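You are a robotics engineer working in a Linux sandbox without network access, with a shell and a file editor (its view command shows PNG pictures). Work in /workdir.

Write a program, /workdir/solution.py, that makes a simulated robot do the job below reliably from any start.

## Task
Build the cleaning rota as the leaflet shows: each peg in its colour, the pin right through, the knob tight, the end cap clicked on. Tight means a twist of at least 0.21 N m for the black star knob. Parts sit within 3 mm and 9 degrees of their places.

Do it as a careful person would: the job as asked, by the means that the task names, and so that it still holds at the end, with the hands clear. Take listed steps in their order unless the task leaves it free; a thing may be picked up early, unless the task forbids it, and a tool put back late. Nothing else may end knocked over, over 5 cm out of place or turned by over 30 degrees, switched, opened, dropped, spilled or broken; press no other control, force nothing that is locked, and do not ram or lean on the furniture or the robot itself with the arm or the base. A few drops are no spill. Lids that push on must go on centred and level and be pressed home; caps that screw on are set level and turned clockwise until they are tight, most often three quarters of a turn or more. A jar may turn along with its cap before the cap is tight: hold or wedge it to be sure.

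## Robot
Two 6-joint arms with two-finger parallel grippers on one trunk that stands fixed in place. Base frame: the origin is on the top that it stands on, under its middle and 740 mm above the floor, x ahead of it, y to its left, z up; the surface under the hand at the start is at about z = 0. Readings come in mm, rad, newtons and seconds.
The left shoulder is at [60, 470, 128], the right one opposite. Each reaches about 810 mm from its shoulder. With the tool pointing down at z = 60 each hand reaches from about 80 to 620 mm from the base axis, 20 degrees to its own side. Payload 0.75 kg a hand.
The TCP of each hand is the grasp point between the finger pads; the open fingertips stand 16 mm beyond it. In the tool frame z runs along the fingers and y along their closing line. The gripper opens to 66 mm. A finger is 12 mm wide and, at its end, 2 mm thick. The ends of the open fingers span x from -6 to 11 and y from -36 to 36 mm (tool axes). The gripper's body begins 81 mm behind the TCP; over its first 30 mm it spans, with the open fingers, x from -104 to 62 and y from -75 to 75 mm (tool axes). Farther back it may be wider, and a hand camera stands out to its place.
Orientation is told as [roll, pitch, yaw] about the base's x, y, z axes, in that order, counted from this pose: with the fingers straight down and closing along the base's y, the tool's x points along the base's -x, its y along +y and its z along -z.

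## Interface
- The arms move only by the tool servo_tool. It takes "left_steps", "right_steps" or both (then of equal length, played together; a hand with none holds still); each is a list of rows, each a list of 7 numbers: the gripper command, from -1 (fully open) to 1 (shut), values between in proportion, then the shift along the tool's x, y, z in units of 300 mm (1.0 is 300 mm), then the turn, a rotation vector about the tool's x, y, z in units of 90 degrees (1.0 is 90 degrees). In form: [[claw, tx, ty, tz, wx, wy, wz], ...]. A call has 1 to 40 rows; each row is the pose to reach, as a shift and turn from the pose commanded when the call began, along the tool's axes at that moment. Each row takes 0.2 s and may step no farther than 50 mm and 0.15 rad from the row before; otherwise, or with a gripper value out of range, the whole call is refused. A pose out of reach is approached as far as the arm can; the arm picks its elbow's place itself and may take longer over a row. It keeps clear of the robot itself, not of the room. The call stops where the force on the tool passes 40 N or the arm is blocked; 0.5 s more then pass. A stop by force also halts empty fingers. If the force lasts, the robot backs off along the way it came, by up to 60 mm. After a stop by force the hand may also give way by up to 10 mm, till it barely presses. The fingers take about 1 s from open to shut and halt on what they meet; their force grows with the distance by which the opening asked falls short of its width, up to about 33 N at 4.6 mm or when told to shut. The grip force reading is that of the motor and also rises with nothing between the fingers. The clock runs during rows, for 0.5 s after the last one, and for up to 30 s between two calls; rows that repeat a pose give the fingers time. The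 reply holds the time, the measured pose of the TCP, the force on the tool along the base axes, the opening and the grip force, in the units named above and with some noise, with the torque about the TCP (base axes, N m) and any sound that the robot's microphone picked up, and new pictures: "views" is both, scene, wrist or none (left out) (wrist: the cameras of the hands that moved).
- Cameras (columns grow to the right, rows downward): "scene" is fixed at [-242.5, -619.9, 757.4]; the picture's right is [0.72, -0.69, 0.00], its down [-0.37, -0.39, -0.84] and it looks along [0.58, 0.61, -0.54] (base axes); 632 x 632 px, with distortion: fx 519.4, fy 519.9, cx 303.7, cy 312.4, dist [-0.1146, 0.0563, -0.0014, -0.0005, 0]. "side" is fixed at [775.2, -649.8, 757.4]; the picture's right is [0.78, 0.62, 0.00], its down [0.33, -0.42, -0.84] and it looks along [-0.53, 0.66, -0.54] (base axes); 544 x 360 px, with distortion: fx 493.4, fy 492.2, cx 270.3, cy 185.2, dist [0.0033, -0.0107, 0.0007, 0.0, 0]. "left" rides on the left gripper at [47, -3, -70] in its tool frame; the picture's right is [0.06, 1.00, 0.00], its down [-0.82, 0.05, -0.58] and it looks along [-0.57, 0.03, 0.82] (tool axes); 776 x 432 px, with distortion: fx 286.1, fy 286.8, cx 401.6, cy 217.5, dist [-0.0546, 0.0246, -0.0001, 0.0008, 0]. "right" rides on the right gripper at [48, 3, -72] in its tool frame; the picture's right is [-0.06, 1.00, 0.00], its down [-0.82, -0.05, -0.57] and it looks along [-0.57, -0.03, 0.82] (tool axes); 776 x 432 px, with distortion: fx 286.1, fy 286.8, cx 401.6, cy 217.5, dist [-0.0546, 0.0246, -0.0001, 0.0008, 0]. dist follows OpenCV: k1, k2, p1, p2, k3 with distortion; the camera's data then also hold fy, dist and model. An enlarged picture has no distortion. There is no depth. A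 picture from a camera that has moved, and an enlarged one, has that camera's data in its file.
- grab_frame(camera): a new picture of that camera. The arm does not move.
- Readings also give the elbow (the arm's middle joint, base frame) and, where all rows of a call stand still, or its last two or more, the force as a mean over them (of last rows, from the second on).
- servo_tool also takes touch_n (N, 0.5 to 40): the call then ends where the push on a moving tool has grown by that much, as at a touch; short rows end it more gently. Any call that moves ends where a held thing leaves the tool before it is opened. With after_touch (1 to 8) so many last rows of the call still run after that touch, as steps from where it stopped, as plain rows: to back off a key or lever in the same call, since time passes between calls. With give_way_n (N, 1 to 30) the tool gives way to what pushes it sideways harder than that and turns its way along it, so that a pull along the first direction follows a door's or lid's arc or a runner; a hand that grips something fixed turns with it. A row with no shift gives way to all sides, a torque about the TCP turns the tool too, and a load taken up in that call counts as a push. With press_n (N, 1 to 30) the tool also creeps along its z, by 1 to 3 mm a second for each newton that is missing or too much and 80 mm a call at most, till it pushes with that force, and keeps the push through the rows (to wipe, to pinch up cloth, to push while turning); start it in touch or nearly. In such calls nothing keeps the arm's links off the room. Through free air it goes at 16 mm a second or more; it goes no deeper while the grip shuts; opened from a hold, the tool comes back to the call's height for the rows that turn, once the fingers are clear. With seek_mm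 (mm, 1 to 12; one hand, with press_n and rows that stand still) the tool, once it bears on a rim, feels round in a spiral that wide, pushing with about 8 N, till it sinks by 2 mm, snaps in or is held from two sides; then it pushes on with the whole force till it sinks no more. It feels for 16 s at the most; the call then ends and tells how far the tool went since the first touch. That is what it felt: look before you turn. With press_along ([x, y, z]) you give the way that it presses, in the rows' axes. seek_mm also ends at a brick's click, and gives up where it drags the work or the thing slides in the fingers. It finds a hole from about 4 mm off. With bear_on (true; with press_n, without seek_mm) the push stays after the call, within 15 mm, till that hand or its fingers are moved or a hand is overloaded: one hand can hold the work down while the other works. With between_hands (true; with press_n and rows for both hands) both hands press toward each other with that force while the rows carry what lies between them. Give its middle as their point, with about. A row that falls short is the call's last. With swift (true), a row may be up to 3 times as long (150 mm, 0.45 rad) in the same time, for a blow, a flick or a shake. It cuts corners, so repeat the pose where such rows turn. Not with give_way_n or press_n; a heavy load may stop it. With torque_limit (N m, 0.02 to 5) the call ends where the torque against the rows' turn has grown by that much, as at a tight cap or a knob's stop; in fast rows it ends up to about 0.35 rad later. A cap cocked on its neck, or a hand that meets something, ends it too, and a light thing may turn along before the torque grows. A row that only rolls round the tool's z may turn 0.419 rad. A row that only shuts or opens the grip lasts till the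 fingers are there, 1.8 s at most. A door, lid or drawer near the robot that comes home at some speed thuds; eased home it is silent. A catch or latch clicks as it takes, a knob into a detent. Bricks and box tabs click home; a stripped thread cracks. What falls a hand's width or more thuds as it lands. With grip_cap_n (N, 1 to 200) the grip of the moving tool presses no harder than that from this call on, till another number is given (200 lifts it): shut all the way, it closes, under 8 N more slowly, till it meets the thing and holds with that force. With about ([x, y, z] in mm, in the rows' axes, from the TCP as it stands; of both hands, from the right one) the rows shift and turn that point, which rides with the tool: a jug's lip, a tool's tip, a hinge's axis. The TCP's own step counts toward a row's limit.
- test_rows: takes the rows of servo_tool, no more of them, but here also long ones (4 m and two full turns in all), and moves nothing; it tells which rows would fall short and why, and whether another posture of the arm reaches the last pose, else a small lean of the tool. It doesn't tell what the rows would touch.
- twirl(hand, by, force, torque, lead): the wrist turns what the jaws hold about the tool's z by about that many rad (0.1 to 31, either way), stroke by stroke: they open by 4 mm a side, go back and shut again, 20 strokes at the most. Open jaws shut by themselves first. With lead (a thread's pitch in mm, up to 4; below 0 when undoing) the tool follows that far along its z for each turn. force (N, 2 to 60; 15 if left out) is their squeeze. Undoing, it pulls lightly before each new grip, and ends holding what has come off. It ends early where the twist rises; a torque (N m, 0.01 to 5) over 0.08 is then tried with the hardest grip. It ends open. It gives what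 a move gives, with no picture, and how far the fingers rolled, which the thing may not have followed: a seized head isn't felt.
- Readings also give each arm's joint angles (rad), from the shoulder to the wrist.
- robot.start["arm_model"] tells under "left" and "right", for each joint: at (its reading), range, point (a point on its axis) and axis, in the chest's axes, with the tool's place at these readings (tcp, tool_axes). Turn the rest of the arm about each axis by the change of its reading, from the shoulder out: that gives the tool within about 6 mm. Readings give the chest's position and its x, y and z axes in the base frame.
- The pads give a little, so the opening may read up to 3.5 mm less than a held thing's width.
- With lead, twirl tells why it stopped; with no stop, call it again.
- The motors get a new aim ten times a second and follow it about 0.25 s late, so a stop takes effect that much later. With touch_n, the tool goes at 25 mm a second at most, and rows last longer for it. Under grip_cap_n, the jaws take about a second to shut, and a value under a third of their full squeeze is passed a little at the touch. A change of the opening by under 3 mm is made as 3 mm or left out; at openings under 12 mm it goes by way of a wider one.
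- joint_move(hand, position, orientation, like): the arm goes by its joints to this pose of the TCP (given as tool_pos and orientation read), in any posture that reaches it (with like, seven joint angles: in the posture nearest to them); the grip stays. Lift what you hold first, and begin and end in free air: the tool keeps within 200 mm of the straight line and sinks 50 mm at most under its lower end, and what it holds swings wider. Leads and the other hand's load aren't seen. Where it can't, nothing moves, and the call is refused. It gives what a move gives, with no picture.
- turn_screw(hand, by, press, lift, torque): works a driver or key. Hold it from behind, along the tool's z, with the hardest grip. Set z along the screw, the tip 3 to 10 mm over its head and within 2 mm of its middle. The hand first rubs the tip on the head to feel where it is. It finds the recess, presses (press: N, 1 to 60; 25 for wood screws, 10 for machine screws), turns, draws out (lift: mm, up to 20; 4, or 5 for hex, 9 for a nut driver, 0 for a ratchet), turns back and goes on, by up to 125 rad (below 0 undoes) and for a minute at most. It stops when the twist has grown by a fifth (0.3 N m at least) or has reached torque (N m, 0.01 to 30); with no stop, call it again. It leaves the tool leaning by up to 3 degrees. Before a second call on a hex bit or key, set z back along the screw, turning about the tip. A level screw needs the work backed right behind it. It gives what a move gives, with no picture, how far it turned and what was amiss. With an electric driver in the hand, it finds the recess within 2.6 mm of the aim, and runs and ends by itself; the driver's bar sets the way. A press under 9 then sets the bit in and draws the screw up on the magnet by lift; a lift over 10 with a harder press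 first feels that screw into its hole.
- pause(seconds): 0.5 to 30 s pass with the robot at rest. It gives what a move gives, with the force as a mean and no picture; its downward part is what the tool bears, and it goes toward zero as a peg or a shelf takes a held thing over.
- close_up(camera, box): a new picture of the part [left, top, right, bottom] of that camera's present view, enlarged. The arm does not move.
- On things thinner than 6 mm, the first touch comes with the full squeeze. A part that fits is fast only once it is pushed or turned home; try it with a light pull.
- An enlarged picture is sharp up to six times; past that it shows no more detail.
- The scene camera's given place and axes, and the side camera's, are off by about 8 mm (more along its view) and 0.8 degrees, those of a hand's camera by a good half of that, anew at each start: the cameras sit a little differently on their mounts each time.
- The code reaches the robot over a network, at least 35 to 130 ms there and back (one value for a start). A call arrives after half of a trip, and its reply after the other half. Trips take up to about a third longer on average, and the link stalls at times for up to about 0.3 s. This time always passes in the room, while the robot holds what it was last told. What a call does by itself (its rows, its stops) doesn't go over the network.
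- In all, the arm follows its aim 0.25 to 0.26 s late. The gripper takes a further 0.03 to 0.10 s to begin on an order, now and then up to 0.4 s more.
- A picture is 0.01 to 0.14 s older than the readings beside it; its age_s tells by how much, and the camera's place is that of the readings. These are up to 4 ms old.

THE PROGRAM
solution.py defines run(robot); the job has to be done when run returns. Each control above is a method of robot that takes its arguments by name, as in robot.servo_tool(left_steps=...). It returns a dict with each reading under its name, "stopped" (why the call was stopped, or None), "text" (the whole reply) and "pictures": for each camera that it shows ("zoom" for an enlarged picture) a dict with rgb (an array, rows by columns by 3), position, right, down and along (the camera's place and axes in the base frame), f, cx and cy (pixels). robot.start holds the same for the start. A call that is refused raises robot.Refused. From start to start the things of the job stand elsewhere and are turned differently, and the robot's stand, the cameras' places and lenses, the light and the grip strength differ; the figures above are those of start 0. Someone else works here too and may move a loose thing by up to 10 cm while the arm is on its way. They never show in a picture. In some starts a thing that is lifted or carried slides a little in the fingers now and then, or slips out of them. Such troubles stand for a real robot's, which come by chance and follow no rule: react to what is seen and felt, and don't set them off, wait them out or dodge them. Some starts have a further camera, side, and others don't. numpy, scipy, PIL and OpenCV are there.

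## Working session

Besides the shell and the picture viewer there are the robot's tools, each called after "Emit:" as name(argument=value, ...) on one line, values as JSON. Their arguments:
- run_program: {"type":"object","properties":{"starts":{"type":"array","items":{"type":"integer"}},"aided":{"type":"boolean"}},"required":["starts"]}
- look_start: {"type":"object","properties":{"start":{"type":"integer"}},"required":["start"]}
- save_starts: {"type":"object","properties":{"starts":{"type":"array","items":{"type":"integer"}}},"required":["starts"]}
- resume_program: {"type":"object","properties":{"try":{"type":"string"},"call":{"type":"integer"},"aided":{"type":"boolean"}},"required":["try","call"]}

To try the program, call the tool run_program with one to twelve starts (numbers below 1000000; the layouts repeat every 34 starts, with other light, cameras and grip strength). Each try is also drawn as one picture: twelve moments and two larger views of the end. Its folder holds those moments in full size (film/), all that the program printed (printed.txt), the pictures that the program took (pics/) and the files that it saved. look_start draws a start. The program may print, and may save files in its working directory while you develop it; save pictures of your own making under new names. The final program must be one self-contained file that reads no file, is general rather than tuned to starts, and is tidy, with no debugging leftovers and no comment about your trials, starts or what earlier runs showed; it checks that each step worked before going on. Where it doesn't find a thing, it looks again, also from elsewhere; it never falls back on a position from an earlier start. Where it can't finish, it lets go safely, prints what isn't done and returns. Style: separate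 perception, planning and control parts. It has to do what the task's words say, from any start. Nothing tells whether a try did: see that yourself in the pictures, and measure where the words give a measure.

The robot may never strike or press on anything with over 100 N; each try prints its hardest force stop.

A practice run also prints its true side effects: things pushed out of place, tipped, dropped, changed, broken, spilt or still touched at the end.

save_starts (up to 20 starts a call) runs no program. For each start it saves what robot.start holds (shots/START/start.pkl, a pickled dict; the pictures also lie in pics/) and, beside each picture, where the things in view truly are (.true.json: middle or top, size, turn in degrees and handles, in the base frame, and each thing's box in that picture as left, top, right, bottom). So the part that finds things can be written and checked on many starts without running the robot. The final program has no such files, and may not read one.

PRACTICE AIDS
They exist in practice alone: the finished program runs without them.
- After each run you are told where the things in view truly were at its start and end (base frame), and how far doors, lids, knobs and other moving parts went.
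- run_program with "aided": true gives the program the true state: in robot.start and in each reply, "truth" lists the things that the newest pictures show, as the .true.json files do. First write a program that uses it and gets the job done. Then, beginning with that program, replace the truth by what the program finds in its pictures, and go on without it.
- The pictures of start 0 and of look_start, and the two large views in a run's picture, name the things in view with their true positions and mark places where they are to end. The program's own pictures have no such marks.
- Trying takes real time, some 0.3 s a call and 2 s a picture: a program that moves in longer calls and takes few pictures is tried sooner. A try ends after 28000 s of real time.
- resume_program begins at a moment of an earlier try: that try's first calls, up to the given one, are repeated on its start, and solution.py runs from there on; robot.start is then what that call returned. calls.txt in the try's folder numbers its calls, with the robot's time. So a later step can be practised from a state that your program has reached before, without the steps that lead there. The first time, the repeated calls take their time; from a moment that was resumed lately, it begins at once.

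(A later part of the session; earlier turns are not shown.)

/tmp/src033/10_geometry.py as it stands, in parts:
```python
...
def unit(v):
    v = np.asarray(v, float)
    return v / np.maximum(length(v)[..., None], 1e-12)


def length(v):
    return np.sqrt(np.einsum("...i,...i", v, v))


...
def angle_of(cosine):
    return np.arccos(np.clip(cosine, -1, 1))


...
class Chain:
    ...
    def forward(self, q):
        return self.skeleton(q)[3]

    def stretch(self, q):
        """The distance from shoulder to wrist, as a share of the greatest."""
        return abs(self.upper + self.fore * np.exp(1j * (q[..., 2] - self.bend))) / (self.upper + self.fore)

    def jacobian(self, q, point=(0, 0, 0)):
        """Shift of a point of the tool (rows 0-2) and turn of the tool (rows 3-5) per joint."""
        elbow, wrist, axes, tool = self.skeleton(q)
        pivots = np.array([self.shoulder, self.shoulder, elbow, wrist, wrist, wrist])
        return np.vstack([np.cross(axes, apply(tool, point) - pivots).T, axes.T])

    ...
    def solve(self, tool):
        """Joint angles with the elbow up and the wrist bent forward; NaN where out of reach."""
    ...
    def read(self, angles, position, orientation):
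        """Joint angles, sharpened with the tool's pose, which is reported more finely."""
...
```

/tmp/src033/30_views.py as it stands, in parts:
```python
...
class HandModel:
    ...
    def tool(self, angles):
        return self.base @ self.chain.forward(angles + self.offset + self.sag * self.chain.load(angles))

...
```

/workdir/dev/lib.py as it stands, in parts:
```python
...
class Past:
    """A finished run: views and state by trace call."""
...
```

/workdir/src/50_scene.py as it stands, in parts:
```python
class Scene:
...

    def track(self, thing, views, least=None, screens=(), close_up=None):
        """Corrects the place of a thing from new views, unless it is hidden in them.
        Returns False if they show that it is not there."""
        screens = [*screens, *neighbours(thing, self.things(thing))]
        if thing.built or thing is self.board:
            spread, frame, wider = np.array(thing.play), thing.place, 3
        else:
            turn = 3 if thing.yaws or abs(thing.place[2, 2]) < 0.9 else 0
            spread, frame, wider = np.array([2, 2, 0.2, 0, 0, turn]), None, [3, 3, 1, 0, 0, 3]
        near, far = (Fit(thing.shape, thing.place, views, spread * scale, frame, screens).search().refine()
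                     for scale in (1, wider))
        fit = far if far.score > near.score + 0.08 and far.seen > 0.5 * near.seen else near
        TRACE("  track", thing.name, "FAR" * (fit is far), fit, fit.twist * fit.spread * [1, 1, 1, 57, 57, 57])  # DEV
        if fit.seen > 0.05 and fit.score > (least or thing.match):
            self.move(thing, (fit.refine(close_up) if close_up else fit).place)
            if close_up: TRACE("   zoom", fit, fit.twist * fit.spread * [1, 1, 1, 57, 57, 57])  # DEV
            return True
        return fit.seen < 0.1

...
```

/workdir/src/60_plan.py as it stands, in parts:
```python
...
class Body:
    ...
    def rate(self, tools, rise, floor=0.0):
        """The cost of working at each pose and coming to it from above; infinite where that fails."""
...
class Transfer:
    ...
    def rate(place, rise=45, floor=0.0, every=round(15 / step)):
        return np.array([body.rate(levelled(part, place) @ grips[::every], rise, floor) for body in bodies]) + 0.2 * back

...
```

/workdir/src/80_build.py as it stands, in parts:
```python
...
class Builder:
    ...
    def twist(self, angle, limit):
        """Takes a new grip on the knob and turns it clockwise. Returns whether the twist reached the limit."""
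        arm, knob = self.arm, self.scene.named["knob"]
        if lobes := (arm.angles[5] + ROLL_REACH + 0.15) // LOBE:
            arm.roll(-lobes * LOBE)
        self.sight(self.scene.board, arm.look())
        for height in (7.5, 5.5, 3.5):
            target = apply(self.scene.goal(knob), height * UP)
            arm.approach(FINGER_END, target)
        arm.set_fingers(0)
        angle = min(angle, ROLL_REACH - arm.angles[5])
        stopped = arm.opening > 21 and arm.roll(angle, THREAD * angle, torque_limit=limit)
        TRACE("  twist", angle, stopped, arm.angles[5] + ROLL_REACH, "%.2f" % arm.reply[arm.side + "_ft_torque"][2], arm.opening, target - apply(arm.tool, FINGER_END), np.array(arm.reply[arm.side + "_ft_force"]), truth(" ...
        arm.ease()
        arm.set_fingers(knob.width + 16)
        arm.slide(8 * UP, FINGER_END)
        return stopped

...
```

```bash
cd /workdir; cat dev/trace.py; cat dev/xlib.py | head -120; cat dev/t87.py; cat dev/t84.py; cat dev/lib.py | head -90
```

```text
import pickle as _pk, time as _tm, traceback as _tb, os as _os, resource as _rs
from PIL import Image as _Im
TAG = ['']
_T = open('trace.txt', 'w'); _N = [0]; _ST = {}; _FITS = []
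def _draw(fit, v, size=256):
    m = apply(fit.place, fit.shape.middle); c = v.project(m); r = min(330, max(20, 1.5*fit.shape.radius*v.focal[0]/max(v.depth(m), 30))); k = size/2/r
    c = np.clip(c, [r*.5, r*.5], v.size-r*.5)
    im = cv2.warpAffine(v.rgb, np.array([[k, 0, size/2-k*c[0]], [0, k, size/2-k*c[1]]]), (size, size), flags=cv2.INTER_CUBIC)
    for p in v.project(Outline(fit.shape, fit.place, v, fit.screens).points): cv2.circle(im, tuple(int(a) for a in np.rint((p-c)*k+size/2)), 0 if k < 1.5 else 1, (255, 0, 255), -1)
    return im
def _fmt(a):
    if isinstance(a, Fit):
        _N[0] += 1
        if a.views:
            im = _draw(a, a.views[-1]); cv2.putText(im, '%d %.2f' % (_N[0], a.score), (3, 14), 0, 0.5, (0, 255, 255)); _FITS.append((_N[0], cv2.imencode('.jpg', im)[1], a.guess, a.place, [getattr(v, 'call', 0) for v in a.views]))
        return '#%d s%.2f v%.2f' % (_N[0], a.score, a.seen)
    if isinstance(a, (float, np.floating)): return '%.1f' % a
    if isinstance(a, np.ndarray): return '['+' '.join('%.1f' % x for x in a.ravel()).replace('-0.0', '0').replace(' 0.0', ' 0')+']'
    return str(a)
def TRACE(*a): _T.write('%d %s\n' % (len(LOG.log)-1, ' '.join(map(_fmt, a)))); _T.flush()
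def _plain(th): return [s.corners for s in th.shape.solids], th.place
def STATE(b):
    sc = b.scene
    _ST[len(LOG.log)-1] = _pk.loads(_pk.dumps(dict(call=len(LOG.log)-1, arm=b.arms.index(b.arm),
        arms=[dict(aim=a.aim, slack=a.slack, asked_opening=a.asked_opening) for a in b.arms],
        load=b.load and (b.held.name, b.load.place), hands=[(h.errors, getattr(h, 'table', None)) for h in b.hands],
        parts={p.name: {k: v for k, v in vars(p).items() if k in ('place', 'score', 'built', 'done', 'handled', 'refuted', 'setbacks')} for p in sc.parts+sc.holders+[sc.board]},
        fixed=[_plain(t) for t in sc.fixed], clutter=[_plain(t) for t in sc.clutter])))
    _ST['maps'] = sc.bare, sc.tidy
    return 't%.0f cpu%.0f' % (b.arm.reply['t'], _tm.process_time())
def RESUME(b):
    if _RES is None: return False
    S, maps = _RES['state'], _RES['maps']; sc = b.scene
    for a, d, (e, t) in zip(b.arms, S['arms'], S['hands']): a.note(LOG.now); vars(a).update(d); a.hand.adjust(e); a.hand.table = t
    b.arm = b.arms[S['arm']]
    for p in sc.parts+sc.holders+[sc.board]: vars(p).update(S['parts'][p.name])
    sc.fixed, sc.clutter = ([Thing(Shape([Solid(c) for c in cs]), pl) for cs, pl in S[k]] for k in ('fixed', 'clutter'))
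    if S.get('load'): b.held = sc.named[S['load'][0]]; b.load = Thing(b.held.shape, S['load'][1])
    b.calibrated = True; b.surveys = 1
    if not _RES.get('survey'):
        def skip():
            del b.survey, b.free_hand
            if b.held: b.insert(b.held)
        b.survey = skip; b.free_hand = lambda: None
    sc.foreign = Votes.footprint([t.shape.corners for t in sc.clutter if t.middle[1] < -120])
    sc.bare, sc.tidy = (m.astype(float) for m in maps)
    return True
_B = []; _bi = Builder.__init__
def _binit(s, *a): _bi(s, *a); _B.append(s)
Builder.__init__ = _binit
_vi = View.__init__
def _vinit(s, *a): _vi(s, *a); s.call = len(LOG.log)-1
View.__init__ = _vinit
class _Log:
    def __init__(s, robot):
        s._r = robot; s.now = s.start = robot.start; s.Refused = robot.Refused
        if _RES: s.start = _RES['start']
        s.log = [('start', {}, s._strip(s.start), '')]
    def _strip(s, r):
        d = {k: v for k, v in r.items() if k != 'pictures'}
        d['pictures'] = {c: {k: v for k, v in p.items() if k != 'rgb'} for c, p in r.get('pictures', {}).items()}
        d['wall'] = _tm.time(); d['cpu'] = _tm.process_time()
        return d
    def __getattr__(s, name):
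        f = getattr(s._r, name)
        def g(**kw):
            if _B: STATE(_B[0])
            r = f(**kw); s.log.append((name, kw, s._strip(r), TAG[0]))
            for k in r:
                if 'sound' in k or 'hear' in k: TRACE('SOUND', r[k])
            return r
        return g
_run = run
def run(robot):
    global LOG, _RES
    _RES = None
    if robot.start['t'] > 1:
        import base64, zlib
        _RES = _pk.loads(zlib.decompress(base64.b64decode(_RESUME[min(_RESUME, key=lambda k: length(np.subtract(k, [*robot.start["left_tool_pos"], *robot.start["right_tool_pos"], robot.start["t"]])))])))
    LOG = _Log(robot)
    try: _run(LOG)
    except Exception: print(_tb.format_exc()[-400:]); TRACE('CRASH', _tb.format_exc())
    finally:
        TRACE('END cpu %.0f mem %d' % (_tm.process_time(), _rs.getrusage(0).ru_maxrss/1024))
        _pk.dump(LOG.log, open('log.pkl', 'wb')); _ST['maps'] = [m.astype(np.float16) for m in _ST['maps']]; _pk.dump(_ST, open('state.pkl', 'wb')); _pk.dump(_FITS, open('fits.pkl', 'wb'))

def truth(name):
    for t in LOG.log[-1][2].get('truth', []):
        if name in t['name']: return '%s %d %d %d y%d t%d' % (name, *t['centre'], t['yaw'], t['tilt'])
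    return name + ' -'
def extra(r): return ' / '.join(l for l in r['text'].split('\n') if not l.startswith(('left_', 'right_', 'chest', 't:', 'left joints')))[:400]
def force(arm): return np.array(arm.reply[arm.side + '_ft_force'])
def begin(robot):
    b = Builder(robot); RESUME(b); return b, b.arm
_PREV = {}
def kicked(but='purple'):
    o = []
    for t in LOG.log[-1][2].get('truth', []):
        n = t['name'].split()[0]
        if 'room' in t['name'] and n != but:
            v = np.r_[t['centre'], t['yaw'], t['tilt']]
            if n in _PREV and 39 < _PREV[n][2] < 44 and _PREV[n][4] < 10:
                d = v - _PREV[n]; d[3] = (d[3] + 180) % 360 - 180
                if abs(d[:3]).max() > 3 or abs(d[3]) > 3: o.append('%s%s' % (n[:3], '!' if abs(d[:3]).max() > 8 else '%d' % d[3]))
            _PREV[n] = v
    return o
def seated(): return sum(39 < v[2] < 44 and v[4] < 10 for v in _PREV.values())
def watch(*a):
    if k := kicked(): TRACE('KICK', *a, k, truth('disc'), truth('purple'))
    if seated() < 2: raise Setback('gone')
def jmove(arm, aim):
    tool = arm.chain.forward(aim)
    like = np.zeros(7); like[Chain.JOINTS] = aim * arm.chain.sign
    r = arm.robot.joint_move(hand=arm.side, position=tool[:3, 3].tolist(), orientation=Rotation.from_matrix(tool[:3, :3] @ TOOL_DOWN).as_euler('xyz').tolist(), like=like.tolist())
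    arm.note(r)
    if r['stopped']: TRACE('STOP', r['stopped'])
    arm.aim, arm.slack = aim, np.clip(arm.slack + (aim - arm.aim) / arm.band(aim), -1, 1)
def jslide(arm, shift, point):
    band, jacobian = arm.band(arm.angles), arm.chain.jacobian(arm.angles, point)
    per_mm, order = np.linalg.inv(jacobian)[:, :3], np.zeros(3)
    for _ in range(60):
        pull = arm.slack * band + per_mm @ order
        moved = pull - np.clip(pull, -band, band)
        order += 0.7 * (arm.hand.as_read(shift) - jacobian[:3] @ moved)
    jmove(arm, arm.chain.solve(shifted(arm.chain.forward(arm.aim), order)))
def f2(v): return '[' + ' '.join('%.2f' % x for x in v) + ']'
from lib import *
np.set_printoptions(precision=0,suppress=True,linewidth=200)
for a in sys.argv[1:]:
    run,n0,n1=a.split(':');P=Past(run);last=None
    for n in range(int(n0),int(n1)+1):
        name,kw,r,_=P.L[n]
        if name!='joint_move': continue
        h=kw['hand'];A=Arm.__new__(Arm);c=A.chain=P.H[h].chain;aim=np.array(kw['like'])[Chain.JOINTS]*c.sign;q=c.read(r[h+'_joint angles'],r[h+'_tool_pos'],r[h+'_orientation'])
        if last is None: print(run,h,'q',q*100,'stretch %.3f'%c.stretch(q),'band',A.band(q)*1e3);last=q,aim,r['t']
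        f=lambda v:' '.join('%3d'%x for x in np.rint(v[:5]*1e3))
        print(n,'daim',f(aim-last[1]),'| dq',f(q-last[0]),'| pull',f(aim-A.aim_for(q)),'| %.2f'%(r['t']-last[2]),*[t[2:6] for t in P.T if int(t[0])==n and t[1]=='down'][0]);last=q,aim,r['t']
import sys,glob,numpy as np
for f in sorted(glob.glob('/workdir/runs/%s/trace.txt'%sys.argv[1])):
    o=[];peg=False
    for l in open(f):
        t=l.split()
        if len(t)>2 and t[1].isupper() and t[1] not in('SOUND','STOP'):
            peg=t[2]=='PEG'
            if peg: o.append([])
        if peg and t[1]=='down' and float(t[2])<16: o[-1].append(np.hypot(float(t[3]),float(t[4])))
    print(f.split('/')[3],*['%.2f'%np.sqrt(np.mean(np.square(x))) for x in o if x])
import glob,os,sys,time
def TRACE(*a): pass
for f in sorted(glob.glob('/workdir/src/*.py')): exec(compile(open(f).read(),f,'exec'))
from common import *
np.set_printoptions(precision=2,suppress=True,linewidth=170)
def mkhands(d):
    H={}
    for h in ('left','right'):
        c=Chain(d['arm_model'][h],d['chest position'])
        q=c.read(d[h+'_joint angles'],d[h+'_tool_pos'],d[h+'_orientation']);p=d['pictures'][h]
        H[h]=HandModel(c,inverse(c.forward(q))@pose(p['position'],Rotation.from_matrix(np.c_[p['right'],p['down'],p['along']]).as_matrix()))
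    return H
def loadrun(run,tags=None):
    L=pickle.load(open(f'/workdir/runs/{run}/log.pkl','rb'));H=mkhands(L[0][2])
    files={c:sorted(glob.glob(f'/workdir/runs/{run}/pics/*_{c}.png'),key=lambda f:int(os.path.basename(f).split('_')[0])) for c in ('left','right','zoom','scene','side')}
    V=[];last=None
    for c in files:
        k=sum(c in r['pictures'] for _,_,r,_ in L);files[c]=files[c][len(files[c])-k:] if k else []
    for n,(name,kw,r,tag) in enumerate(L):
        if 'left_tool_pos' in r: last=r
        for c,p in r['pictures'].items():
            f=files[c].pop(0) if files[c] else None;h=kw['camera'] if c=='zoom' else c
            if f and h in H and (tags is None or tag in tags) and name!='start':
                q=H[h].chain.read(last[h+'_joint angles'],last[h+'_tool_pos'],last[h+'_orientation'])
                v=View(dict(p,rgb=np.array(Image.open(f))[...,:3]),H[h],q,last[h+'_width']);v.tag=tag;v.side=h;v.file=f;v.call=n;v.zoom=c=='zoom';v.exposure=.77 if v.zoom else 1;V.append(v)
    return L,H,V
class Past:
    """A finished run: views and state by trace call."""
    def __init__(s,run):
        s.run=run;s.L=pickle.load(open(f'/workdir/runs/{run}/log.pkl','rb'));s.S=pickle.load(open(f'/workdir/runs/{run}/state.pkl','rb'));s.maps=s.S.pop('maps');s.H=mkhands(s.L[0][2])
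        for h,(e,t) in zip(s.H.values(),s.S[max(s.S)]['hands']): h.adjust(e);h.table=t
        files={c:sorted(glob.glob(f'/workdir/runs/{run}/pics/*_{c}.png'),key=lambda f:int(os.path.basename(f).split('_')[0])) for c in ('left','right','zoom')}
        for c in files:
            k=sum(c in r['pictures'] for _,_,r,_ in s.L[1:]);files[c]=files[c][len(files[c])-k:] if k else []
        s.pics={};last=None
        for n,(name,kw,r,tag) in list(enumerate(s.L))[1:]:
            if 'left_tool_pos' in r: last=r
            for c,p in r['pictures'].items():
                if c in files: s.pics[n]=(files[c].pop(0),kw['camera'] if c=='zoom' else c,p,last,c=='zoom')
        s.T=[l.split() for l in open(f'/workdir/runs/{run}/trace.txt') if l[:1].isdigit()]
    def view(s,n):
        f,h,p,r,z=s.pics[n];H=s.H[h]
        v=View(dict(p,rgb=np.array(Image.open(f))[...,:3]),H,H.chain.read(r[h+'_joint angles'],r[h+'_tool_pos'],r[h+'_orientation']),r[h+'_width']);v.call=n;v.exposure=.77 if z else 1;return v
    def scene(s,n):
        sc=Scene(make_parts(),[h.chain.shoulder for h in s.H.values()]);S=s.S[n]
        for p in sc.parts+sc.holders+[sc.board]: vars(p).update(S['parts'][p.name])
        sc.fixed,sc.clutter=([Thing(Shape([Solid(c) for c in cs]),pl) for cs,pl in S[k]] for k in ('fixed','clutter'));sc.bare,sc.tidy=(m.astype(float) for m in s.maps);return sc
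def drawfit(fit,v,size=384,zoom=1.3):
    m=apply(fit.place,fit.shape.middle);c=v.project(m);r=min(330,max(20,zoom*fit.shape.radius*v.focal[0]/max(v.depth(m),30)));k=size/2/r
    im=cv2.warpAffine(v.rgb,np.array([[k,0,size/2-k*c[0]],[0,k,size/2-k*c[1]]]),(size,size),flags=cv2.INTER_CUBIC)
    for p in v.project(Outline(fit.shape,fit.place,v,fit.screens).points): cv2.circle(im,tuple(int(a) for a in np.rint((p-c)*k+size/2)),0 if k<1.5 else 1,(255,0,255),-1)
    return im
```

```bash
cd /workdir/dev; python3 t84.py '033*'; python3 t84.py '031*'; for s in 7 10 13; do echo == $s; grep -n "PEG\|SETBACK" ../runs/033_start$s/trace.txt | cut -c1-110 | cut -d: -f2; done
```

```text
033_start10 1.11 0.66 0.41 0.47 0.43 0.48 0.41 0.29 0.48 0.30 0.34
033_start13 0.56 0.44 0.64 0.38 0.34 0.90 0.37
033_start29 0.43 0.45 0.37 0.29 0.40 0.51 0.59
033_start3 0.48 0.39 0.40 0.39 0.27 0.45 0.45 0.29
033_start5 0.35 0.33 0.62 0.33 0.54 0.41 0.23 0.49
033_start7 0.37 0.49 0.65 1.06 0.54 0.63 0.19 0.29 0.45 0.46
033_start8 0.39 0.38 0.30 0.32 0.42 0.41 0.38 0.37
031_start1 0.49 0.44 0.42 0.52 0.65 0.53 0.38 0.29
031_start12 0.56 0.57 0.32 0.58 0.45 0.51 0.59 0.54
031_start17 0.38 0.49 0.57 0.40 0.34 0.38 0.71 0.33
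031_start2 0.42 0.38 0.71 0.75 0.49 0.40 0.78 0.57
031_start27 0.73 0.48 0.79 0.42 0.71 0.76 0.49 0.60
031_start4 0.57 0.52 0.73 0.48 0.66 0.47 0.76 0.36
== 7
214 WHITE PEG right -87.0 2.7 relay t334 cpu49
234 WHITE PEG left 53.0 1.4  t384 cpu52
278 GREEN PEG right 0.0 1.6 relay t422 cpu56
298 GREEN PEG left -15.0 0.4  t479 cpu58
330 RED PEG right -15.0 0.7  t512 cpu60
381 SETBACK red peg it is not in its place, or has jolted others out of theirs
442 WHITE PEG left 53.0 1.7  t764 cpu82
484 GREEN PEG left 53.0 2.2  t825 cpu86
518 BLUE PEG left 37.0 1.5  t878 cpu90
562 BLACK PEG left -15.0 0.6  t937 cpu94
591 YELLOW PEG left 0.0 0.3  t972 cpu96
620 ORANGE PEG left -15.0 0.8  t1005 cpu98
649 PURPLE PEG left -15.0 0.6  t1040 cpu99
== 10
232 WHITE PEG right 0.0 1.5 relay t313 cpu50
234 SETBACK white peg it is not where it was
295 WHITE PEG right -87.0 2.7 relay t421 cpu67
316 WHITE PEG left 53.0 1.6  t525 cpu69
432 GREEN PEG right -28.0 1.0  t560 cpu78
488 RED PEG left -28.0 1.1  t679 cpu82
520 BLUE PEG left -28.0 1.4  t781 cpu85
552 BLACK PEG right -87.0 2.7 relay t744 cpu88
574 BLACK PEG left 53.0 1.4  t824 cpu90
616 SETBACK black peg it is not in its place, or has jolted others out of theirs
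676 WHITE PEG left 53.0 1.7  t1063 cpu112
687 SETBACK white peg the fingers missed it
746 RED PEG left 70.0 5.8 relay t1228 cpu133
766 RED PEG left 53.0 1.4  t1272 cpu135
796 BLUE PEG left 53.0 3.7  t1310 cpu143
829 YELLOW PEG left 0.0 0.3  t1364 cpu145
871 ORANGE PEG left -28.0 1.0  t1412 cpu148
901 PURPLE PEG left -15.0 0.4  t1446 cpu149
932 GREEN PEG right -87.0 2.7 relay t1144 cpu153
954 GREEN PEG left 53.0 1.4  t1488 cpu155
999 WHITE PEG left -45.0 1.8  t1576 cpu159
1008 SETBACK white peg the fingers missed it
1009 SETBACK board row 1 steps farther than a row can; nothing moved
== 13
212 WHITE PEG right 0.0 1.5 relay t379 cpu49
233 WHITE PEG left 0.0 0.3  t327 cpu51
264 GREEN PEG right -28.0 1.0  t419 cpu53
297 RED PEG left -28.0 1.3  t463 cpu55
330 BLUE PEG right 0.0 1.8 relay t510 cpu58
349 BLUE PEG left -15.0 0.4  t558 cpu59
380 BLACK PEG right 0.0 1.7 relay t590 cpu63
401 BLACK PEG left 0.0 0.3  t634 cpu64
433 YELLOW PEG right -28.0 1.7  t669 cpu67
485 SETBACK yellow peg it is not in its place, or has jolted others out of theirs
546 RED PEG left 53.0 1.7  t929 cpu89
577 BLUE PEG left 105.0 3.6 relay t986 cpu92
588 SETBACK blue peg the fingers missed it
588 SETBACK board row 1 steps farther than a row can; nothing moved
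588 SETBACK board row 1 steps farther than a row can; nothing moved
588 SETBACK board row 1 steps farther than a row can; nothing moved
```

```bash
cd /workdir/dev; python3 t87.py 033_start7:350:372 033_start10:590:610 033_start13:455:476
```

```text
033_start7 right q [139.  86.  75.  -4. 131.  10.] stretch 0.962 band [ 2. 17.  8.  2.  3.  2.]
350 daim   0   0   0   0   0 | dq   0   0   0   0   0 | pull   1  16  -4   2   3 | 0.00 16.3 -0.07 1.00 2.32
354 daim  -4  -2 -31   1  34 | dq  -1  -4 -37   3  38 | pull  -3  19   2   0  -1 | 4.90 28 0.34 0.62 0.58
355 daim  -1   2   4   7  -8 | dq  -2   6   1   2  -4 | pull  -2  15   5   5  -5 | 0.80 25 -0.48 0.48 1.15
356 daim   4  -1  11  -3 -12 | dq   0   0   5   0 -10 | pull   2  13  12   2  -7 | 0.80 22 -0.66 -0.54 -0.34
359 daim   0  -3  16   0 -13 | dq   0   0  11   0  -9 | pull   1  10  17   1 -11 | 2.00 19.5 -0.36 -0.29 0.59
360 daim   0  -1  10   0  -9 | dq   0   0  11   0  -9 | pull   1   9  16   2 -11 | 0.80 17.8 -0.08 0.30 2.60
361 daim  -1   0  10   0 -10 | dq   0   0  13   0 -14 | pull   0  10  12   2  -8 | 0.80 15 0.07 0.35 3.66
362 daim   0   0   7   0  -7 | dq  -1  -1  10   1  -9 | pull   1  10   8   1  -6 | 0.80 13 -0.25 0.94 4.54
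363 daim   1   1   6   0  -7 | dq   0   0   2   0  -5 | pull   2  11  12   0  -8 | 0.70 10.5 -0.28 0.36 2.60
364 daim   0   1   6   0  -6 | dq   1   1   9  -1  -7 | pull   1  11   9   0  -8 | 0.80 8.6 0.09 0.99 3.88
365 daim  -1   1   4   0  -5 | dq   0   1   0   0  -3 | pull   0  12  13   0 -10 | 0.80 6.6 0.12 0.42 2.10
366 daim   0   1   5   0  -6 | dq   0   0  10   0 -10 | pull   0  13   8   0  -6 | 0.80 4.7 0.12 0.75 3.06
367 daim   0   1   4   0  -5 | dq   0   1   0   0  -2 | pull   0  13  12   0  -9 | 0.70 2.7 0.29 0.36 1.53
368 daim  -1   1   5   0  -6 | dq   0   2   5   0  -8 | pull  -1  12  12   0  -7 | 0.80 0.8 0.36 -0.03 2.29
033_start10 left q [-35.  54. 159. -73. 158. -87.] stretch 0.766 band [ 2. 13.  6.  2.  3.  2.]
590 daim   0   0   0   0   0 | dq   0   0   0   0   0 | pull  -2  10  -1  -3  -1 | 0.00 25 2.97 -1.32 3.84
591 daim   0   2   2   0  -6 | dq   0   0  -1   0  -4 | pull  -2  12   2  -4  -3 | 0.80 22 1.97 -0.86 1.25
594 daim  -3   4   5  -1  -8 | dq  -1   2   0   0  -7 | pull  -3  14   6  -6  -5 | 2.10 19.5 0.69 -0.84 -0.18
595 daim   0   4   0   0  -3 | dq  -1   4   0   0  -4 | pull  -2  14   6  -6  -4 | 0.70 17.8 0.48 -0.42 -0.06
596 daim   1   2  -1   1  -1 | dq   0   1   1   0  -1 | pull  -2  15   4  -5  -3 | 0.80 16.9 0.51 -0.62 -0.30
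597 daim  -1   1   1   0  -2 | dq  -1   2   0   0  -2 | pull  -2  15   5  -5  -3 | 0.70 16.3 0.46 -0.35 -0.05
598 daim   1   3   0   0  -2 | dq   0   3   0   0  -2 | pull  -2  15   5  -5  -3 | 0.80 15 0.17 -0.34 -0.11
599 daim   0   3   2   0  -4 | dq   0   2   0   0  -1 | pull  -2  16   7  -5  -6 | 0.70 13 0.14 -0.34 -0.97
600 daim   0   5   2   0  -5 | dq   0   5   2   0  -6 | pull  -2  15   6  -6  -4 | 0.80 10.5 -0.04 -0.42 -0.25
601 daim  -1   3   2   0  -4 | dq  -1   4   2   0  -4 | pull  -2  15   5  -6  -4 | 0.70 8.6 0.32 -0.23 0.07
602 daim   1   4   0   0  -3 | dq   0   4   1  -1  -4 | pull  -1  15   4  -4  -2 | 0.80 6.6 0.27 0.05 0.12
603 daim   1   4   1   0  -3 | dq   0   5   1   1  -1 | pull   0  14   4  -5  -4 | 0.70 4.7 0.77 -0.25 0.33
604 daim   0   3   1   0  -4 | dq   0   3   0   0  -4 | pull   0  15   5  -5  -3 | 0.80 2.7 0.18 -0.17 0.06
605 daim   0   3   2   0  -4 | dq   0   4   0   0  -2 | pull  -1  14   6  -5  -5 | 0.80 0.8 0.32 -0.07 -0.16
033_start13 right q [110.  70. 107.  21.  99. -48.] stretch 0.907 band [ 2. 16.  8.  2.  3.  2.]
458 daim   0   0   0   0   0 | dq   0   0   0   0   0 | pull  -2  15  -3   0   1 | 0.00 28 1.80 1.44 4.21
459 daim  -1   1   9   2 -11 | dq   0   3  -1   0   0 | pull  -3  14   6   3 -10 | 0.90 25 1.56 1.54 2.64
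460 daim   0   2   6   1 -10 | dq   0   2   1  -1  -6 | pull  -4  14  12   5 -13 | 0.80 22 0.76 0.75 0.45
463 daim   1   4   0   0  -4 | dq   0   3   1   0  -6 | pull  -2  15  11   5 -12 | 2.20 19.5 0.20 0.40 -0.12
464 daim   0   2   2   0  -4 | dq   0   3   0   0  -2 | pull  -1  13  13   5 -14 | 0.80 17.8 0.00 0.31 0.08
465 daim   1   3   5   1  -7 | dq   0   3   0   0  -6 | pull  -1  13  18   6 -15 | 0.90 15 -0.64 -0.49 -1.05
466 daim   1   1   5   1  -6 | dq   0   1   5   0  -8 | pull   0  13  18   6 -14 | 0.80 13 -1.03 -0.60 -1.40
467 daim   1   2   6   1  -8 | dq  -2   1  16   9 -17 | pull   4  14   9  -2  -5 | 0.80 10.5 -1.05 0.06 0.84
468 daim   1   1   4   0  -5 | dq   0  -1   6   0  -7 | pull   5  16   7  -2  -3 | 0.90 8.6 -1.11 0.09 0.12
469 daim   0   2   3   1  -5 | dq   1   2   1   1  -5 | pull   4  16   9  -2  -4 | 0.80 6.6 -0.90 -0.54 -0.81
470 daim  -1   2   4   1  -6 | dq   0   1   9   0  -8 | pull   4  17   4  -2  -1 | 0.80 4.7 -0.51 0.29 0.44
471 daim   0   2   3   1  -5 | dq   0   1   2   1  -4 | pull   4  17   5  -2  -2 | 0.90 2.7 -0.52 0.21 -0.15
472 daim   0   2   4   1  -6 | dq   0   2   2   1  -3 | pull   4  17   7  -2  -5 | 0.80 0.8 -0.46 0.23 -0.49
```

```bash
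cd /workdir/dev; cat > t88.py <<'E'
from lib import *
np.set_printoptions(precision=1,suppress=True,linewidth=200)
for a in sys.argv[1:]:
    run,n0,n1=a.split(':');P=Past(run)
    for n in range(int(n0),int(n1)+1):
        name,kw,r,_=P.L[n]
        if name=='close_up': continue
        h=kw.get('hand') or [k for k in kw if k.endswith('steps')][0][:-6]
        c=P.H[h].chain;q=c.read(r[h+'_joint angles'],r[h+'_tool_pos'],r[h+'_orientation'])
        s=''
        if name=='joint_move':
            R=Rotation.from_euler('xyz',r[h+'_orientation'])*Rotation.from_euler('xyz',kw['orientation']).inv()
            s='%s %s'%(np.subtract(r[h+'_tool_pos'],kw['position']),R.as_rotvec()*1e3)
        J=c.jacobian(q);tau=J[:3].T@np.array(r[h+'_ft_force'])/1e3+J[3:].T@np.array(r[h+'_ft_torque'])
        print(n,name[:5],'F',np.array(r[h+'_ft_force']),'tau',' '.join('%5.2f'%x for x in tau),s,*[t[2] for t in P.T if int(t[0])==n and t[1]=='down'])
E
python3 t88.py 033_start13:442:475; sed -n '/^433 /,/^485 /p' ../runs/033_start13/trace.txt | grep -v "down\|track\|zoom" | cut -c1-170
```

```text
442 servo F [ 0.2  0.8 -6.8] tau  0.16  3.03  1.77  0.04  0.07 -0.06 
443 servo F [ 1.2  1.1 -7.4] tau -0.24  3.29  1.76 -0.04  0.01 -0.05 
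444 servo F [0.9 2.6 4.3] tau  0.19 -2.38 -1.90  0.13 -0.47 -0.02 
445 servo F [0.3 1.4 4.6] tau  0.27 -2.57 -1.75  0.15 -0.29 -0.06 
446 joint F [ -6.7 -14.9  -1.2] tau -0.05  1.23  4.06 -0.21  2.76  0.06 [  0.2  -3.7 -10.3] [-18.2  12.8  -4.7] 28
447 joint F [-0.3 -1.5  1.8] tau -0.21 -1.03 -0.32  0.05  0.12  0.04 [ 0.5 -2.1 -7.2] [-12.3   7.1  -5.3] 25
448 joint F [1.1 1.6 4.6] tau -0.13 -2.57 -1.84  0.03 -0.36 -0.06 [-2.1 -0.6 -5.8] [-14.4   2.3   6.1] 22
449 servo F [0.5 2.  3.9] tau  0.28 -2.16 -1.61  0.13 -0.32 -0.04 
451 joint F [-1.6 -1.4  4.3] tau  0.61 -2.21 -0.81  0.17  0.37 -0.03 [-2.6 -1.5 -6.3] [-15.3   4.1   6.9] 19.5
452 joint F [0.3 2.  3.7] tau  0.38 -2.03 -1.51  0.12 -0.29 -0.03 [-2.  -1.2 -5.3] [-12.4   2.1   8.1] 17.8
453 joint F [0.5 1.1 3.5] tau  0.08 -1.86 -1.25  0.04 -0.13 -0.05 [-0.7 -1.7 -5.5] [-12.4   2.1   6.1] 16.9
454 joint F [0.9 2.1 4.3] tau  0.05 -2.42 -1.82  0.15 -0.41  0.02 [-0.4 -2.  -5.6] [-12.4   2.1   6.1] 16.3
455 servo F [ -4.3 -10.3  -3.6] tau -0.20  2.25  3.49 -0.21  1.95  0.03 
456 servo F [-5.2 -7.5 -0.1] tau  0.97  0.30  2.02  0.17  1.52  0.06 
457 servo F [-4.1 -7.7 -0.3] tau  0.31  0.32  1.93 -0.05  1.37  0.02 
458 joint F [ -8.2 -14.4  -1.6] tau  0.99  1.50  4.28  0.06  2.91  0.02 [-2.9 -2.6 -9.7] [-18.8   9.4   3.8] 28
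459 joint F [-3.7 -5.7  2.3] tau  0.74 -0.73  1.10  0.18  1.44  0.00 [-3.2 -2.2 -7.9] [-21.8   9.2   5.5] 25
460 joint F [-0.1 -0.6  3. ] tau -0.01 -1.45 -0.62  0.04  0.25 -0.02 [-2.8 -1.9 -6.1] [-21.    6.1   6.3] 22
461 servo F [-0.4 -1.2  4. ] tau  0.01 -2.06 -0.87  0.03  0.25 -0.04 
463 joint F [0.9 0.2 3.7] tau -0.41 -1.94 -1.16 -0.04 -0.05  0.01 [-1.6 -2.  -5.8] [-19.    6.    6.3] 19.5
464 joint F [-0.4 -1.1  3.4] tau  0.00 -1.68 -0.64  0.08  0.30  0.01 [-1.3 -2.  -6. ] [-21.    6.1   4.3] 17.8
465 joint F [1.  1.1 4.9] tau -0.21 -2.76 -1.85  0.03 -0.31 -0.04 [-0.6 -1.5 -4.8] [-19.1   5.1   3.9] 15
466 joint F [1.1 1.5 5.2] tau -0.15 -2.92 -2.01  0.03 -0.36 -0.05 [ 0.3 -1.5 -4.2] [-17.1   4.    3.5] 13
467 joint F [1.4 2.5 4.3] tau -0.06 -2.54 -2.03  0.06 -0.57 -0.07 [ 1.  -2.5 -6.3] [-13.9   7.4   2.2] 10.5
468 joint F [1.3 1.5 5. ] tau -0.26 -2.85 -2.00  0.03 -0.40 -0.05 [ 1.4 -2.7 -5.7] [-11.9   7.3   0.2] 8.6
469 joint F [1.5 0.8 4.9] tau -0.56 -2.78 -1.86 -0.06 -0.33 -0.05 [ 1.4 -2.3 -4.8] [-10.    5.3  -0.7] 6.6
470 joint F [2.  1.2 4.6] tau -0.76 -2.59 -1.85 -0.09 -0.38 -0.02 [ 0.8 -2.7 -5.9] [-12.    5.5   1.3] 4.7
471 joint F [1.1 2.3 3.7] tau  0.04 -2.10 -1.68  0.07 -0.40 -0.04 [ 1.  -2.8 -5.4] [-12.    5.5   1.3] 2.7
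472 joint F [1.2 1.  5. ] tau -0.36 -2.83 -1.89  0.04 -0.32 -0.01 [ 1.  -2.8 -4.9] [-11.9   7.3   2.2] 0.8
473 servo F [-1.3 -2.6 -1. ] tau  0.07  0.65  0.94 -0.17  0.43 -0.06 
474 servo F [-0.7 -0.7 -5.8] tau  0.19  3.23  1.99 -0.07  0.23 -0.01 
475 servo F [-1.3 -0.6 -5.6] tau  0.52  3.14  1.98  0.05  0.28  0.03 
433 YELLOW PEG right -28.0 1.7  t669 cpu67
441   shut 19.4 [0.3 0.6 0.3] [-0.7 0.2 -0.8]
443   held #149 s0.79 v0.60 [0.2 -0.3 0.3 -0.5 -0.4 0.3] or #150 s0.79 v0.60 [0.2 -0.3 0.3 -0.5 -0.3 0.3]
445   held #151 s0.60 v0.59 [0.0 -0.1 -0.1 0.1 -0.5 -0.1] or #152 s0.60 v0.59 [0.1 -0.1 -0.2 0.1 -0.6 -0.1]
450   held #155 s0.60 v0.59 [0.0 0 0 0.2 0 -0.1] or #156 s0.60 v0.59 [0.0 0 0 0.2 0 -0.1]
457   held #161 s0.63 v0.60 [0.0 0 -0.1 0.2 -0.5 -0.1] or #162 s0.63 v0.60 [0.0 0 -0.2 0.1 -0.5 -0.1]
462   held #165 s0.64 v0.59 [0 0 0 0.1 0 0] or #166 s0.64 v0.59 [0 0 0.1 0.1 0.1 0]
475   hole red peg #173 s0.65 v1.00
```

```bash
cd /workdir/dev; cat > t89.py <<'E'
from lib import *
rows=[]
for pat in sys.argv[1:]:
  for d in sorted(glob.glob('/workdir/runs/'+pat)):
    run=os.path.basename(d)
    if not os.path.exists(d+'/state.pkl'): continue
    P=Past(run);cur=None
    for t in P.T:
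        if len(t)>2 and t[1].isupper() and t[1] not in('SOUND','STOP','SETBACK'):
            cur=dict(run=run,n=int(t[0]),name=t[1],side=t[3],pitch=float(t[4]),m=[],boom=0,poises=0) if t[2]=='PEG' else None
            if cur: rows.append(cur)
        if cur and t[1]=='down':
            if float(t[2])==28: cur['poises']+=1
            if float(t[2])<16:
                cur['m'].append([float(x) for x in t[3:6]]);cur['last']=int(t[0])
        if cur and t[1]=='SETBACK' and 'jolted' in t: cur['boom']=1
    for c in rows:
        if c['run']==run and c['m']:
            r=P.L[c['last']][2];h=c['side'];ch=P.H[h].chain;q=ch.read(r[h+'_joint angles'],r[h+'_tool_pos'],r[h+'_orientation'])
            c['st']=ch.stretch(q);c['q']=q;c['lean']=np.degrees(angle_of(-ch.forward(q)[2,2]));c['rate']=np.linalg.solve(ch.jacobian(q),[0,0,-1,0,0,0])*1e3
            S=P.S[c['last']]['parts'];rad=unit((P.H[h].tool(q)@P.S[c['last']]['load'][1]-S['disc']['place'])[:2,3]);m=np.array(c['m']);c['rad']=m[:,:2]@rad;c['lat']=length(m[:,:2]);c['z']=m[:,2]
rows=[c for c in rows if c['m']]
for c in sorted(rows,key=lambda c:c['st']):
    print('%-12s %4d %s st%.2f lean%2.0f q3 %4.1f rate[%s] p%d lat %.2f max %.2f rad %.2f z %.2f %s'%(c['run'],c['n'],c['side'][0],c['st'],c['lean'],c['q'][3],' '.join('%4.1f'%x for x in c['rate'][1:5]),c['poises'],np.sqrt(np.mean(c['lat']**2)),c['lat'].max(),abs(c['rad']).max(),abs(c['z']).max(),'BOOM'*c['boom']))
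E
python3 t89.py '033*'
```

```text
033_start7    484 l st0.35 lean52 q3  1.2 rate[ 4.2  0.8  2.8 -1.8] p1 lat 0.54 max 1.01 rad 0.95 z 0.43 
033_start8    366 l st0.37 lean18 q3 -0.4 rate[ 2.8  2.0 -1.7 -4.4] p1 lat 0.32 max 0.44 rad 0.36 z 0.52 
033_start3    318 l st0.43 lean17 q3 -0.3 rate[ 2.5  1.8 -1.4 -4.1] p1 lat 0.39 max 0.66 rad 0.53 z 0.43 
033_start7    298 l st0.43 lean15 q3  0.2 rate[ 2.5  1.8  1.1 -4.2] p1 lat 0.49 max 0.65 rad 0.61 z 0.43 
033_start10   796 l st0.44 lean51 q3 -1.6 rate[ 3.4  0.7 -5.1 -0.0] p1 lat 0.41 max 0.52 rad 0.34 z 0.94 
033_start5    640 l st0.45 lean53 q3 -1.0 rate[ 3.3  0.7 -1.5 -2.0] p1 lat 0.49 max 0.77 rad 0.39 z 0.41 
033_start8    306 l st0.45 lean 4 q3 -0.1 rate[ 2.4  1.8 -0.3 -4.1] p1 lat 0.38 max 0.61 rad 0.39 z 0.49 
033_start8    503 l st0.45 lean 5 q3 -0.1 rate[ 2.4  1.8 -0.3 -4.1] p1 lat 0.37 max 0.58 rad 0.37 z 0.40 
033_start5    521 l st0.46 lean12 q3 -0.2 rate[ 2.4  1.7 -0.7 -4.0] p1 lat 0.33 max 0.59 rad 0.59 z 0.32 
033_start7    620 l st0.48 lean16 q3 -0.2 rate[ 2.4  1.6 -1.1 -3.9] p1 lat 0.45 max 1.00 rad 0.35 z 0.40 
033_start29   554 l st0.49 lean13 q3  0.2 rate[ 2.3  1.6  0.9 -3.8] p1 lat 0.40 max 0.62 rad 0.59 z 0.70 
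033_start29   434 l st0.50 lean13 q3  0.2 rate[ 2.2  1.6  0.8 -3.8] p1 lat 0.43 max 0.65 rad 0.64 z 0.42 
033_start7    591 l st0.50 lean 1 q3  0.0 rate[ 2.2  1.6  0.0 -3.8] p1 lat 0.29 max 0.40 rad 0.37 z 0.56 
033_start3    436 l st0.51 lean 3 q3 -0.1 rate[ 2.1  1.6 -0.2 -3.7] p1 lat 0.29 max 0.43 rad 0.41 z 0.51 
033_start8    396 l st0.52 lean 5 q3 -0.1 rate[ 2.1  1.6 -0.3 -3.7] p1 lat 0.42 max 0.77 rad 0.59 z 0.56 
033_start10   520 l st0.53 lean25 q3 -0.4 rate[ 2.3  1.3 -2.3 -3.3] p1 lat 0.47 max 0.66 rad 0.58 z 0.49 
033_start8    275 l st0.53 lean10 q3  0.2 rate[ 2.1  1.5  0.6 -3.6] p1 lat 0.39 max 0.57 rad 0.52 z 0.72 
033_start3    257 l st0.55 lean11 q3  0.2 rate[ 2.1  1.5  0.4 -3.5] p1 lat 0.39 max 0.66 rad 0.39 z 0.43 
033_start3    224 l st0.55 lean31 q3 -0.7 rate[ 2.2  1.3 -2.1 -2.6] p1 lat 0.48 max 0.67 rad 0.43 z 0.63 
033_start3    347 l st0.57 lean 3 q3 -0.1 rate[ 1.9  1.5 -0.2 -3.4] p1 lat 0.27 max 0.44 rad 0.16 z 0.35 
033_start8    473 l st0.58 lean 5 q3 -0.1 rate[ 1.9  1.5 -0.2 -3.4] p1 lat 0.38 max 0.57 rad 0.54 z 0.25 
033_start13   349 l st0.58 lean13 q3 -0.1 rate[ 1.9  1.5 -0.3 -3.4] p1 lat 0.38 max 0.57 rad 0.56 z 0.49 
033_start8    337 l st0.60 lean 5 q3 -0.1 rate[ 1.9  1.5 -0.2 -3.3] p1 lat 0.30 max 0.46 rad 0.35 z 0.56 
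033_start7    649 l st0.60 lean15 q3 -0.3 rate[ 1.9  1.4 -0.7 -3.1] p1 lat 0.46 max 0.72 rad 0.63 z 0.51 
033_start3    376 l st0.61 lean 4 q3 -0.1 rate[ 1.8  1.5 -0.2 -3.3] p1 lat 0.45 max 0.69 rad 0.54 z 0.56 
033_start5    447 l st0.61 lean18 q3  0.3 rate[ 1.9  1.4  0.5 -3.1] p1 lat 0.33 max 0.58 rad 0.53 z 0.67 
033_start5    551 l st0.61 lean 3 q3  0.0 rate[ 1.8  1.5  0.1 -3.3] p1 lat 0.54 max 0.61 rad 0.58 z 0.30 
033_start29   524 l st0.61 lean 3 q3 -0.1 rate[ 1.8  1.5 -0.1 -3.3] p1 lat 0.29 max 0.55 rad 0.32 z 0.46 
033_start10   901 l st0.61 lean12 q3 -0.2 rate[ 1.9  1.4 -0.6 -3.2] p1 lat 0.30 max 0.51 rad 0.34 z 0.42 
033_start7    562 l st0.62 lean15 q3 -0.3 rate[ 1.8  1.4 -0.8 -3.1] p1 lat 0.19 max 0.25 rad 0.23 z 0.50 
033_start5    581 l st0.65 lean 2 q3  0.0 rate[ 1.7  1.4  0.0 -3.1] p1 lat 0.41 max 0.79 rad 0.28 z 0.76 
033_start29   626 l st0.66 lean47 q3 -0.9 rate[ 2.1  0.8 -0.7 -1.9] p1 lat 0.59 max 0.81 rad 0.67 z 0.48 
033_start3    407 l st0.66 lean 5 q3 -0.1 rate[ 1.7  1.4 -0.2 -3.1] p1 lat 0.45 max 0.52 rad 0.44 z 0.41 
033_start5    417 l st0.67 lean 2 q3  0.0 rate[ 1.6  1.4  0.0 -3.1] p1 lat 0.35 max 0.66 rad 0.35 z 0.57 
033_start7    518 l st0.67 lean37 q3 -0.4 rate[ 1.9  1.0 -0.1 -2.7] p2 lat 0.63 max 1.09 rad 0.25 z 0.53 
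033_start3    288 l st0.67 lean 4 q3 -0.1 rate[ 1.6  1.4 -0.1 -3.1] p1 lat 0.40 max 0.75 rad 0.68 z 0.64 
033_start29   494 l st0.68 lean 3 q3 -0.1 rate[ 1.6  1.4 -0.1 -3.0] p1 lat 0.37 max 0.67 rad 0.36 z 0.60 
033_start5    478 l st0.69 lean13 q3 -0.3 rate[ 1.6  1.4 -0.4 -2.9] p2 lat 0.62 max 0.77 rad 0.55 z 0.61 
033_start13   401 l st0.70 lean 1 q3  0.0 rate[ 1.5  1.4  0.0 -3.0] p1 lat 0.34 max 0.49 rad 0.30 z 0.30 
033_start5    610 l st0.70 lean 2 q3  0.0 rate[ 1.5  1.4  0.0 -3.0] p1 lat 0.23 max 0.35 rad 0.32 z 0.72 
033_start13   297 l st0.72 lean26 q3 -0.5 rate[ 1.6  1.2 -1.1 -2.5] p1 lat 0.64 max 0.90 rad 0.59 z 0.83 
033_start8    443 l st0.74 lean51 q3  0.0 rate[ 1.9  0.5 -0.0 -2.5] p1 lat 0.41 max 0.62 rad 0.38 z 0.60 
033_start10   488 l st0.75 lean24 q3 -0.5 rate[ 1.5  1.2 -0.9 -2.4] p1 lat 0.41 max 0.57 rad 0.57 z 0.61 
033_start10   574 l st0.76 lean51 q3 -0.7 rate[ 1.9  0.5 -0.1 -1.8] p1 lat 0.43 max 0.81 rad 0.41 z 0.97 BOOM
033_start13   233 l st0.77 lean 1 q3  0.0 rate[ 1.3  1.5  0.0 -2.8] p1 lat 0.56 max 0.95 rad 0.78 z 0.46 
033_start29   464 l st0.78 lean14 q3  0.1 rate[ 1.4  1.4  0.1 -2.7] p1 lat 0.45 max 0.61 rad 0.34 z 0.82 
033_start10   871 l st0.79 lean31 q3  0.6 rate[ 1.4  1.2  0.7 -2.2] p1 lat 0.48 max 0.64 rad 0.48 z 0.93 
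033_start10   829 l st0.80 lean 3 q3  0.1 rate[ 1.2  1.5  0.1 -2.7] p2 lat 0.29 max 0.54 rad 0.27 z 0.55 
033_start10   316 l st0.86 lean51 q3 -0.7 rate[ 1.6  0.6  0.2 -1.7] p8 lat 1.11 max 1.65 rad 0.56 z 1.24 
033_start10   766 l st0.87 lean50 q3 -0.8 rate[ 1.6  0.6  0.0 -1.6] p1 lat 0.48 max 0.79 rad 0.79 z 0.51 
033_start10   954 l st0.88 lean55 q3  0.7 rate[ 1.6  0.6 -0.4 -1.7] p2 lat 0.34 max 0.63 rad 0.22 z 0.51 
033_start7    234 l st0.88 lean53 q3 -0.3 rate[ 1.5  0.6  0.3 -2.1] p2 lat 0.37 max 0.61 rad 0.50 z 0.38 
033_start7    442 l st0.89 lean53 q3 -0.3 rate[ 1.5  0.6  0.3 -2.1] p2 lat 1.06 max 2.22 rad 1.93 z 1.85 
033_start13   546 l st0.89 lean52 q3 -0.7 rate[ 1.5  0.6  0.3 -1.6] p1 lat 0.37 max 0.60 rad 0.56 z 0.93 
033_start29   584 l st0.90 lean51 q3  0.5 rate[ 1.5  0.7 -0.4 -2.0] p2 lat 0.51 max 0.70 rad 0.53 z 1.15 
033_start13   433 r st0.90 lean25 q3  0.2 rate[ 1.1  1.5  0.4 -2.5] p2 lat 0.90 max 1.19 rad 0.96 z 1.40 BOOM
033_start13   264 r st0.91 lean26 q3  0.0 rate[ 1.0  1.6  0.1 -2.6] p1 lat 0.44 max 0.69 rad 0.51 z 1.31 
033_start10   432 r st0.93 lean27 q3  0.0 rate[ 0.9  1.7  0.1 -2.6] p3 lat 0.66 max 0.98 rad 0.70 z 2.70 
033_start7    330 r st0.96 lean13 q3 -0.0 rate[ 0.5  2.4 -0.0 -2.9] p2 lat 0.65 max 0.99 rad 0.85 z 4.54 BOOM
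```

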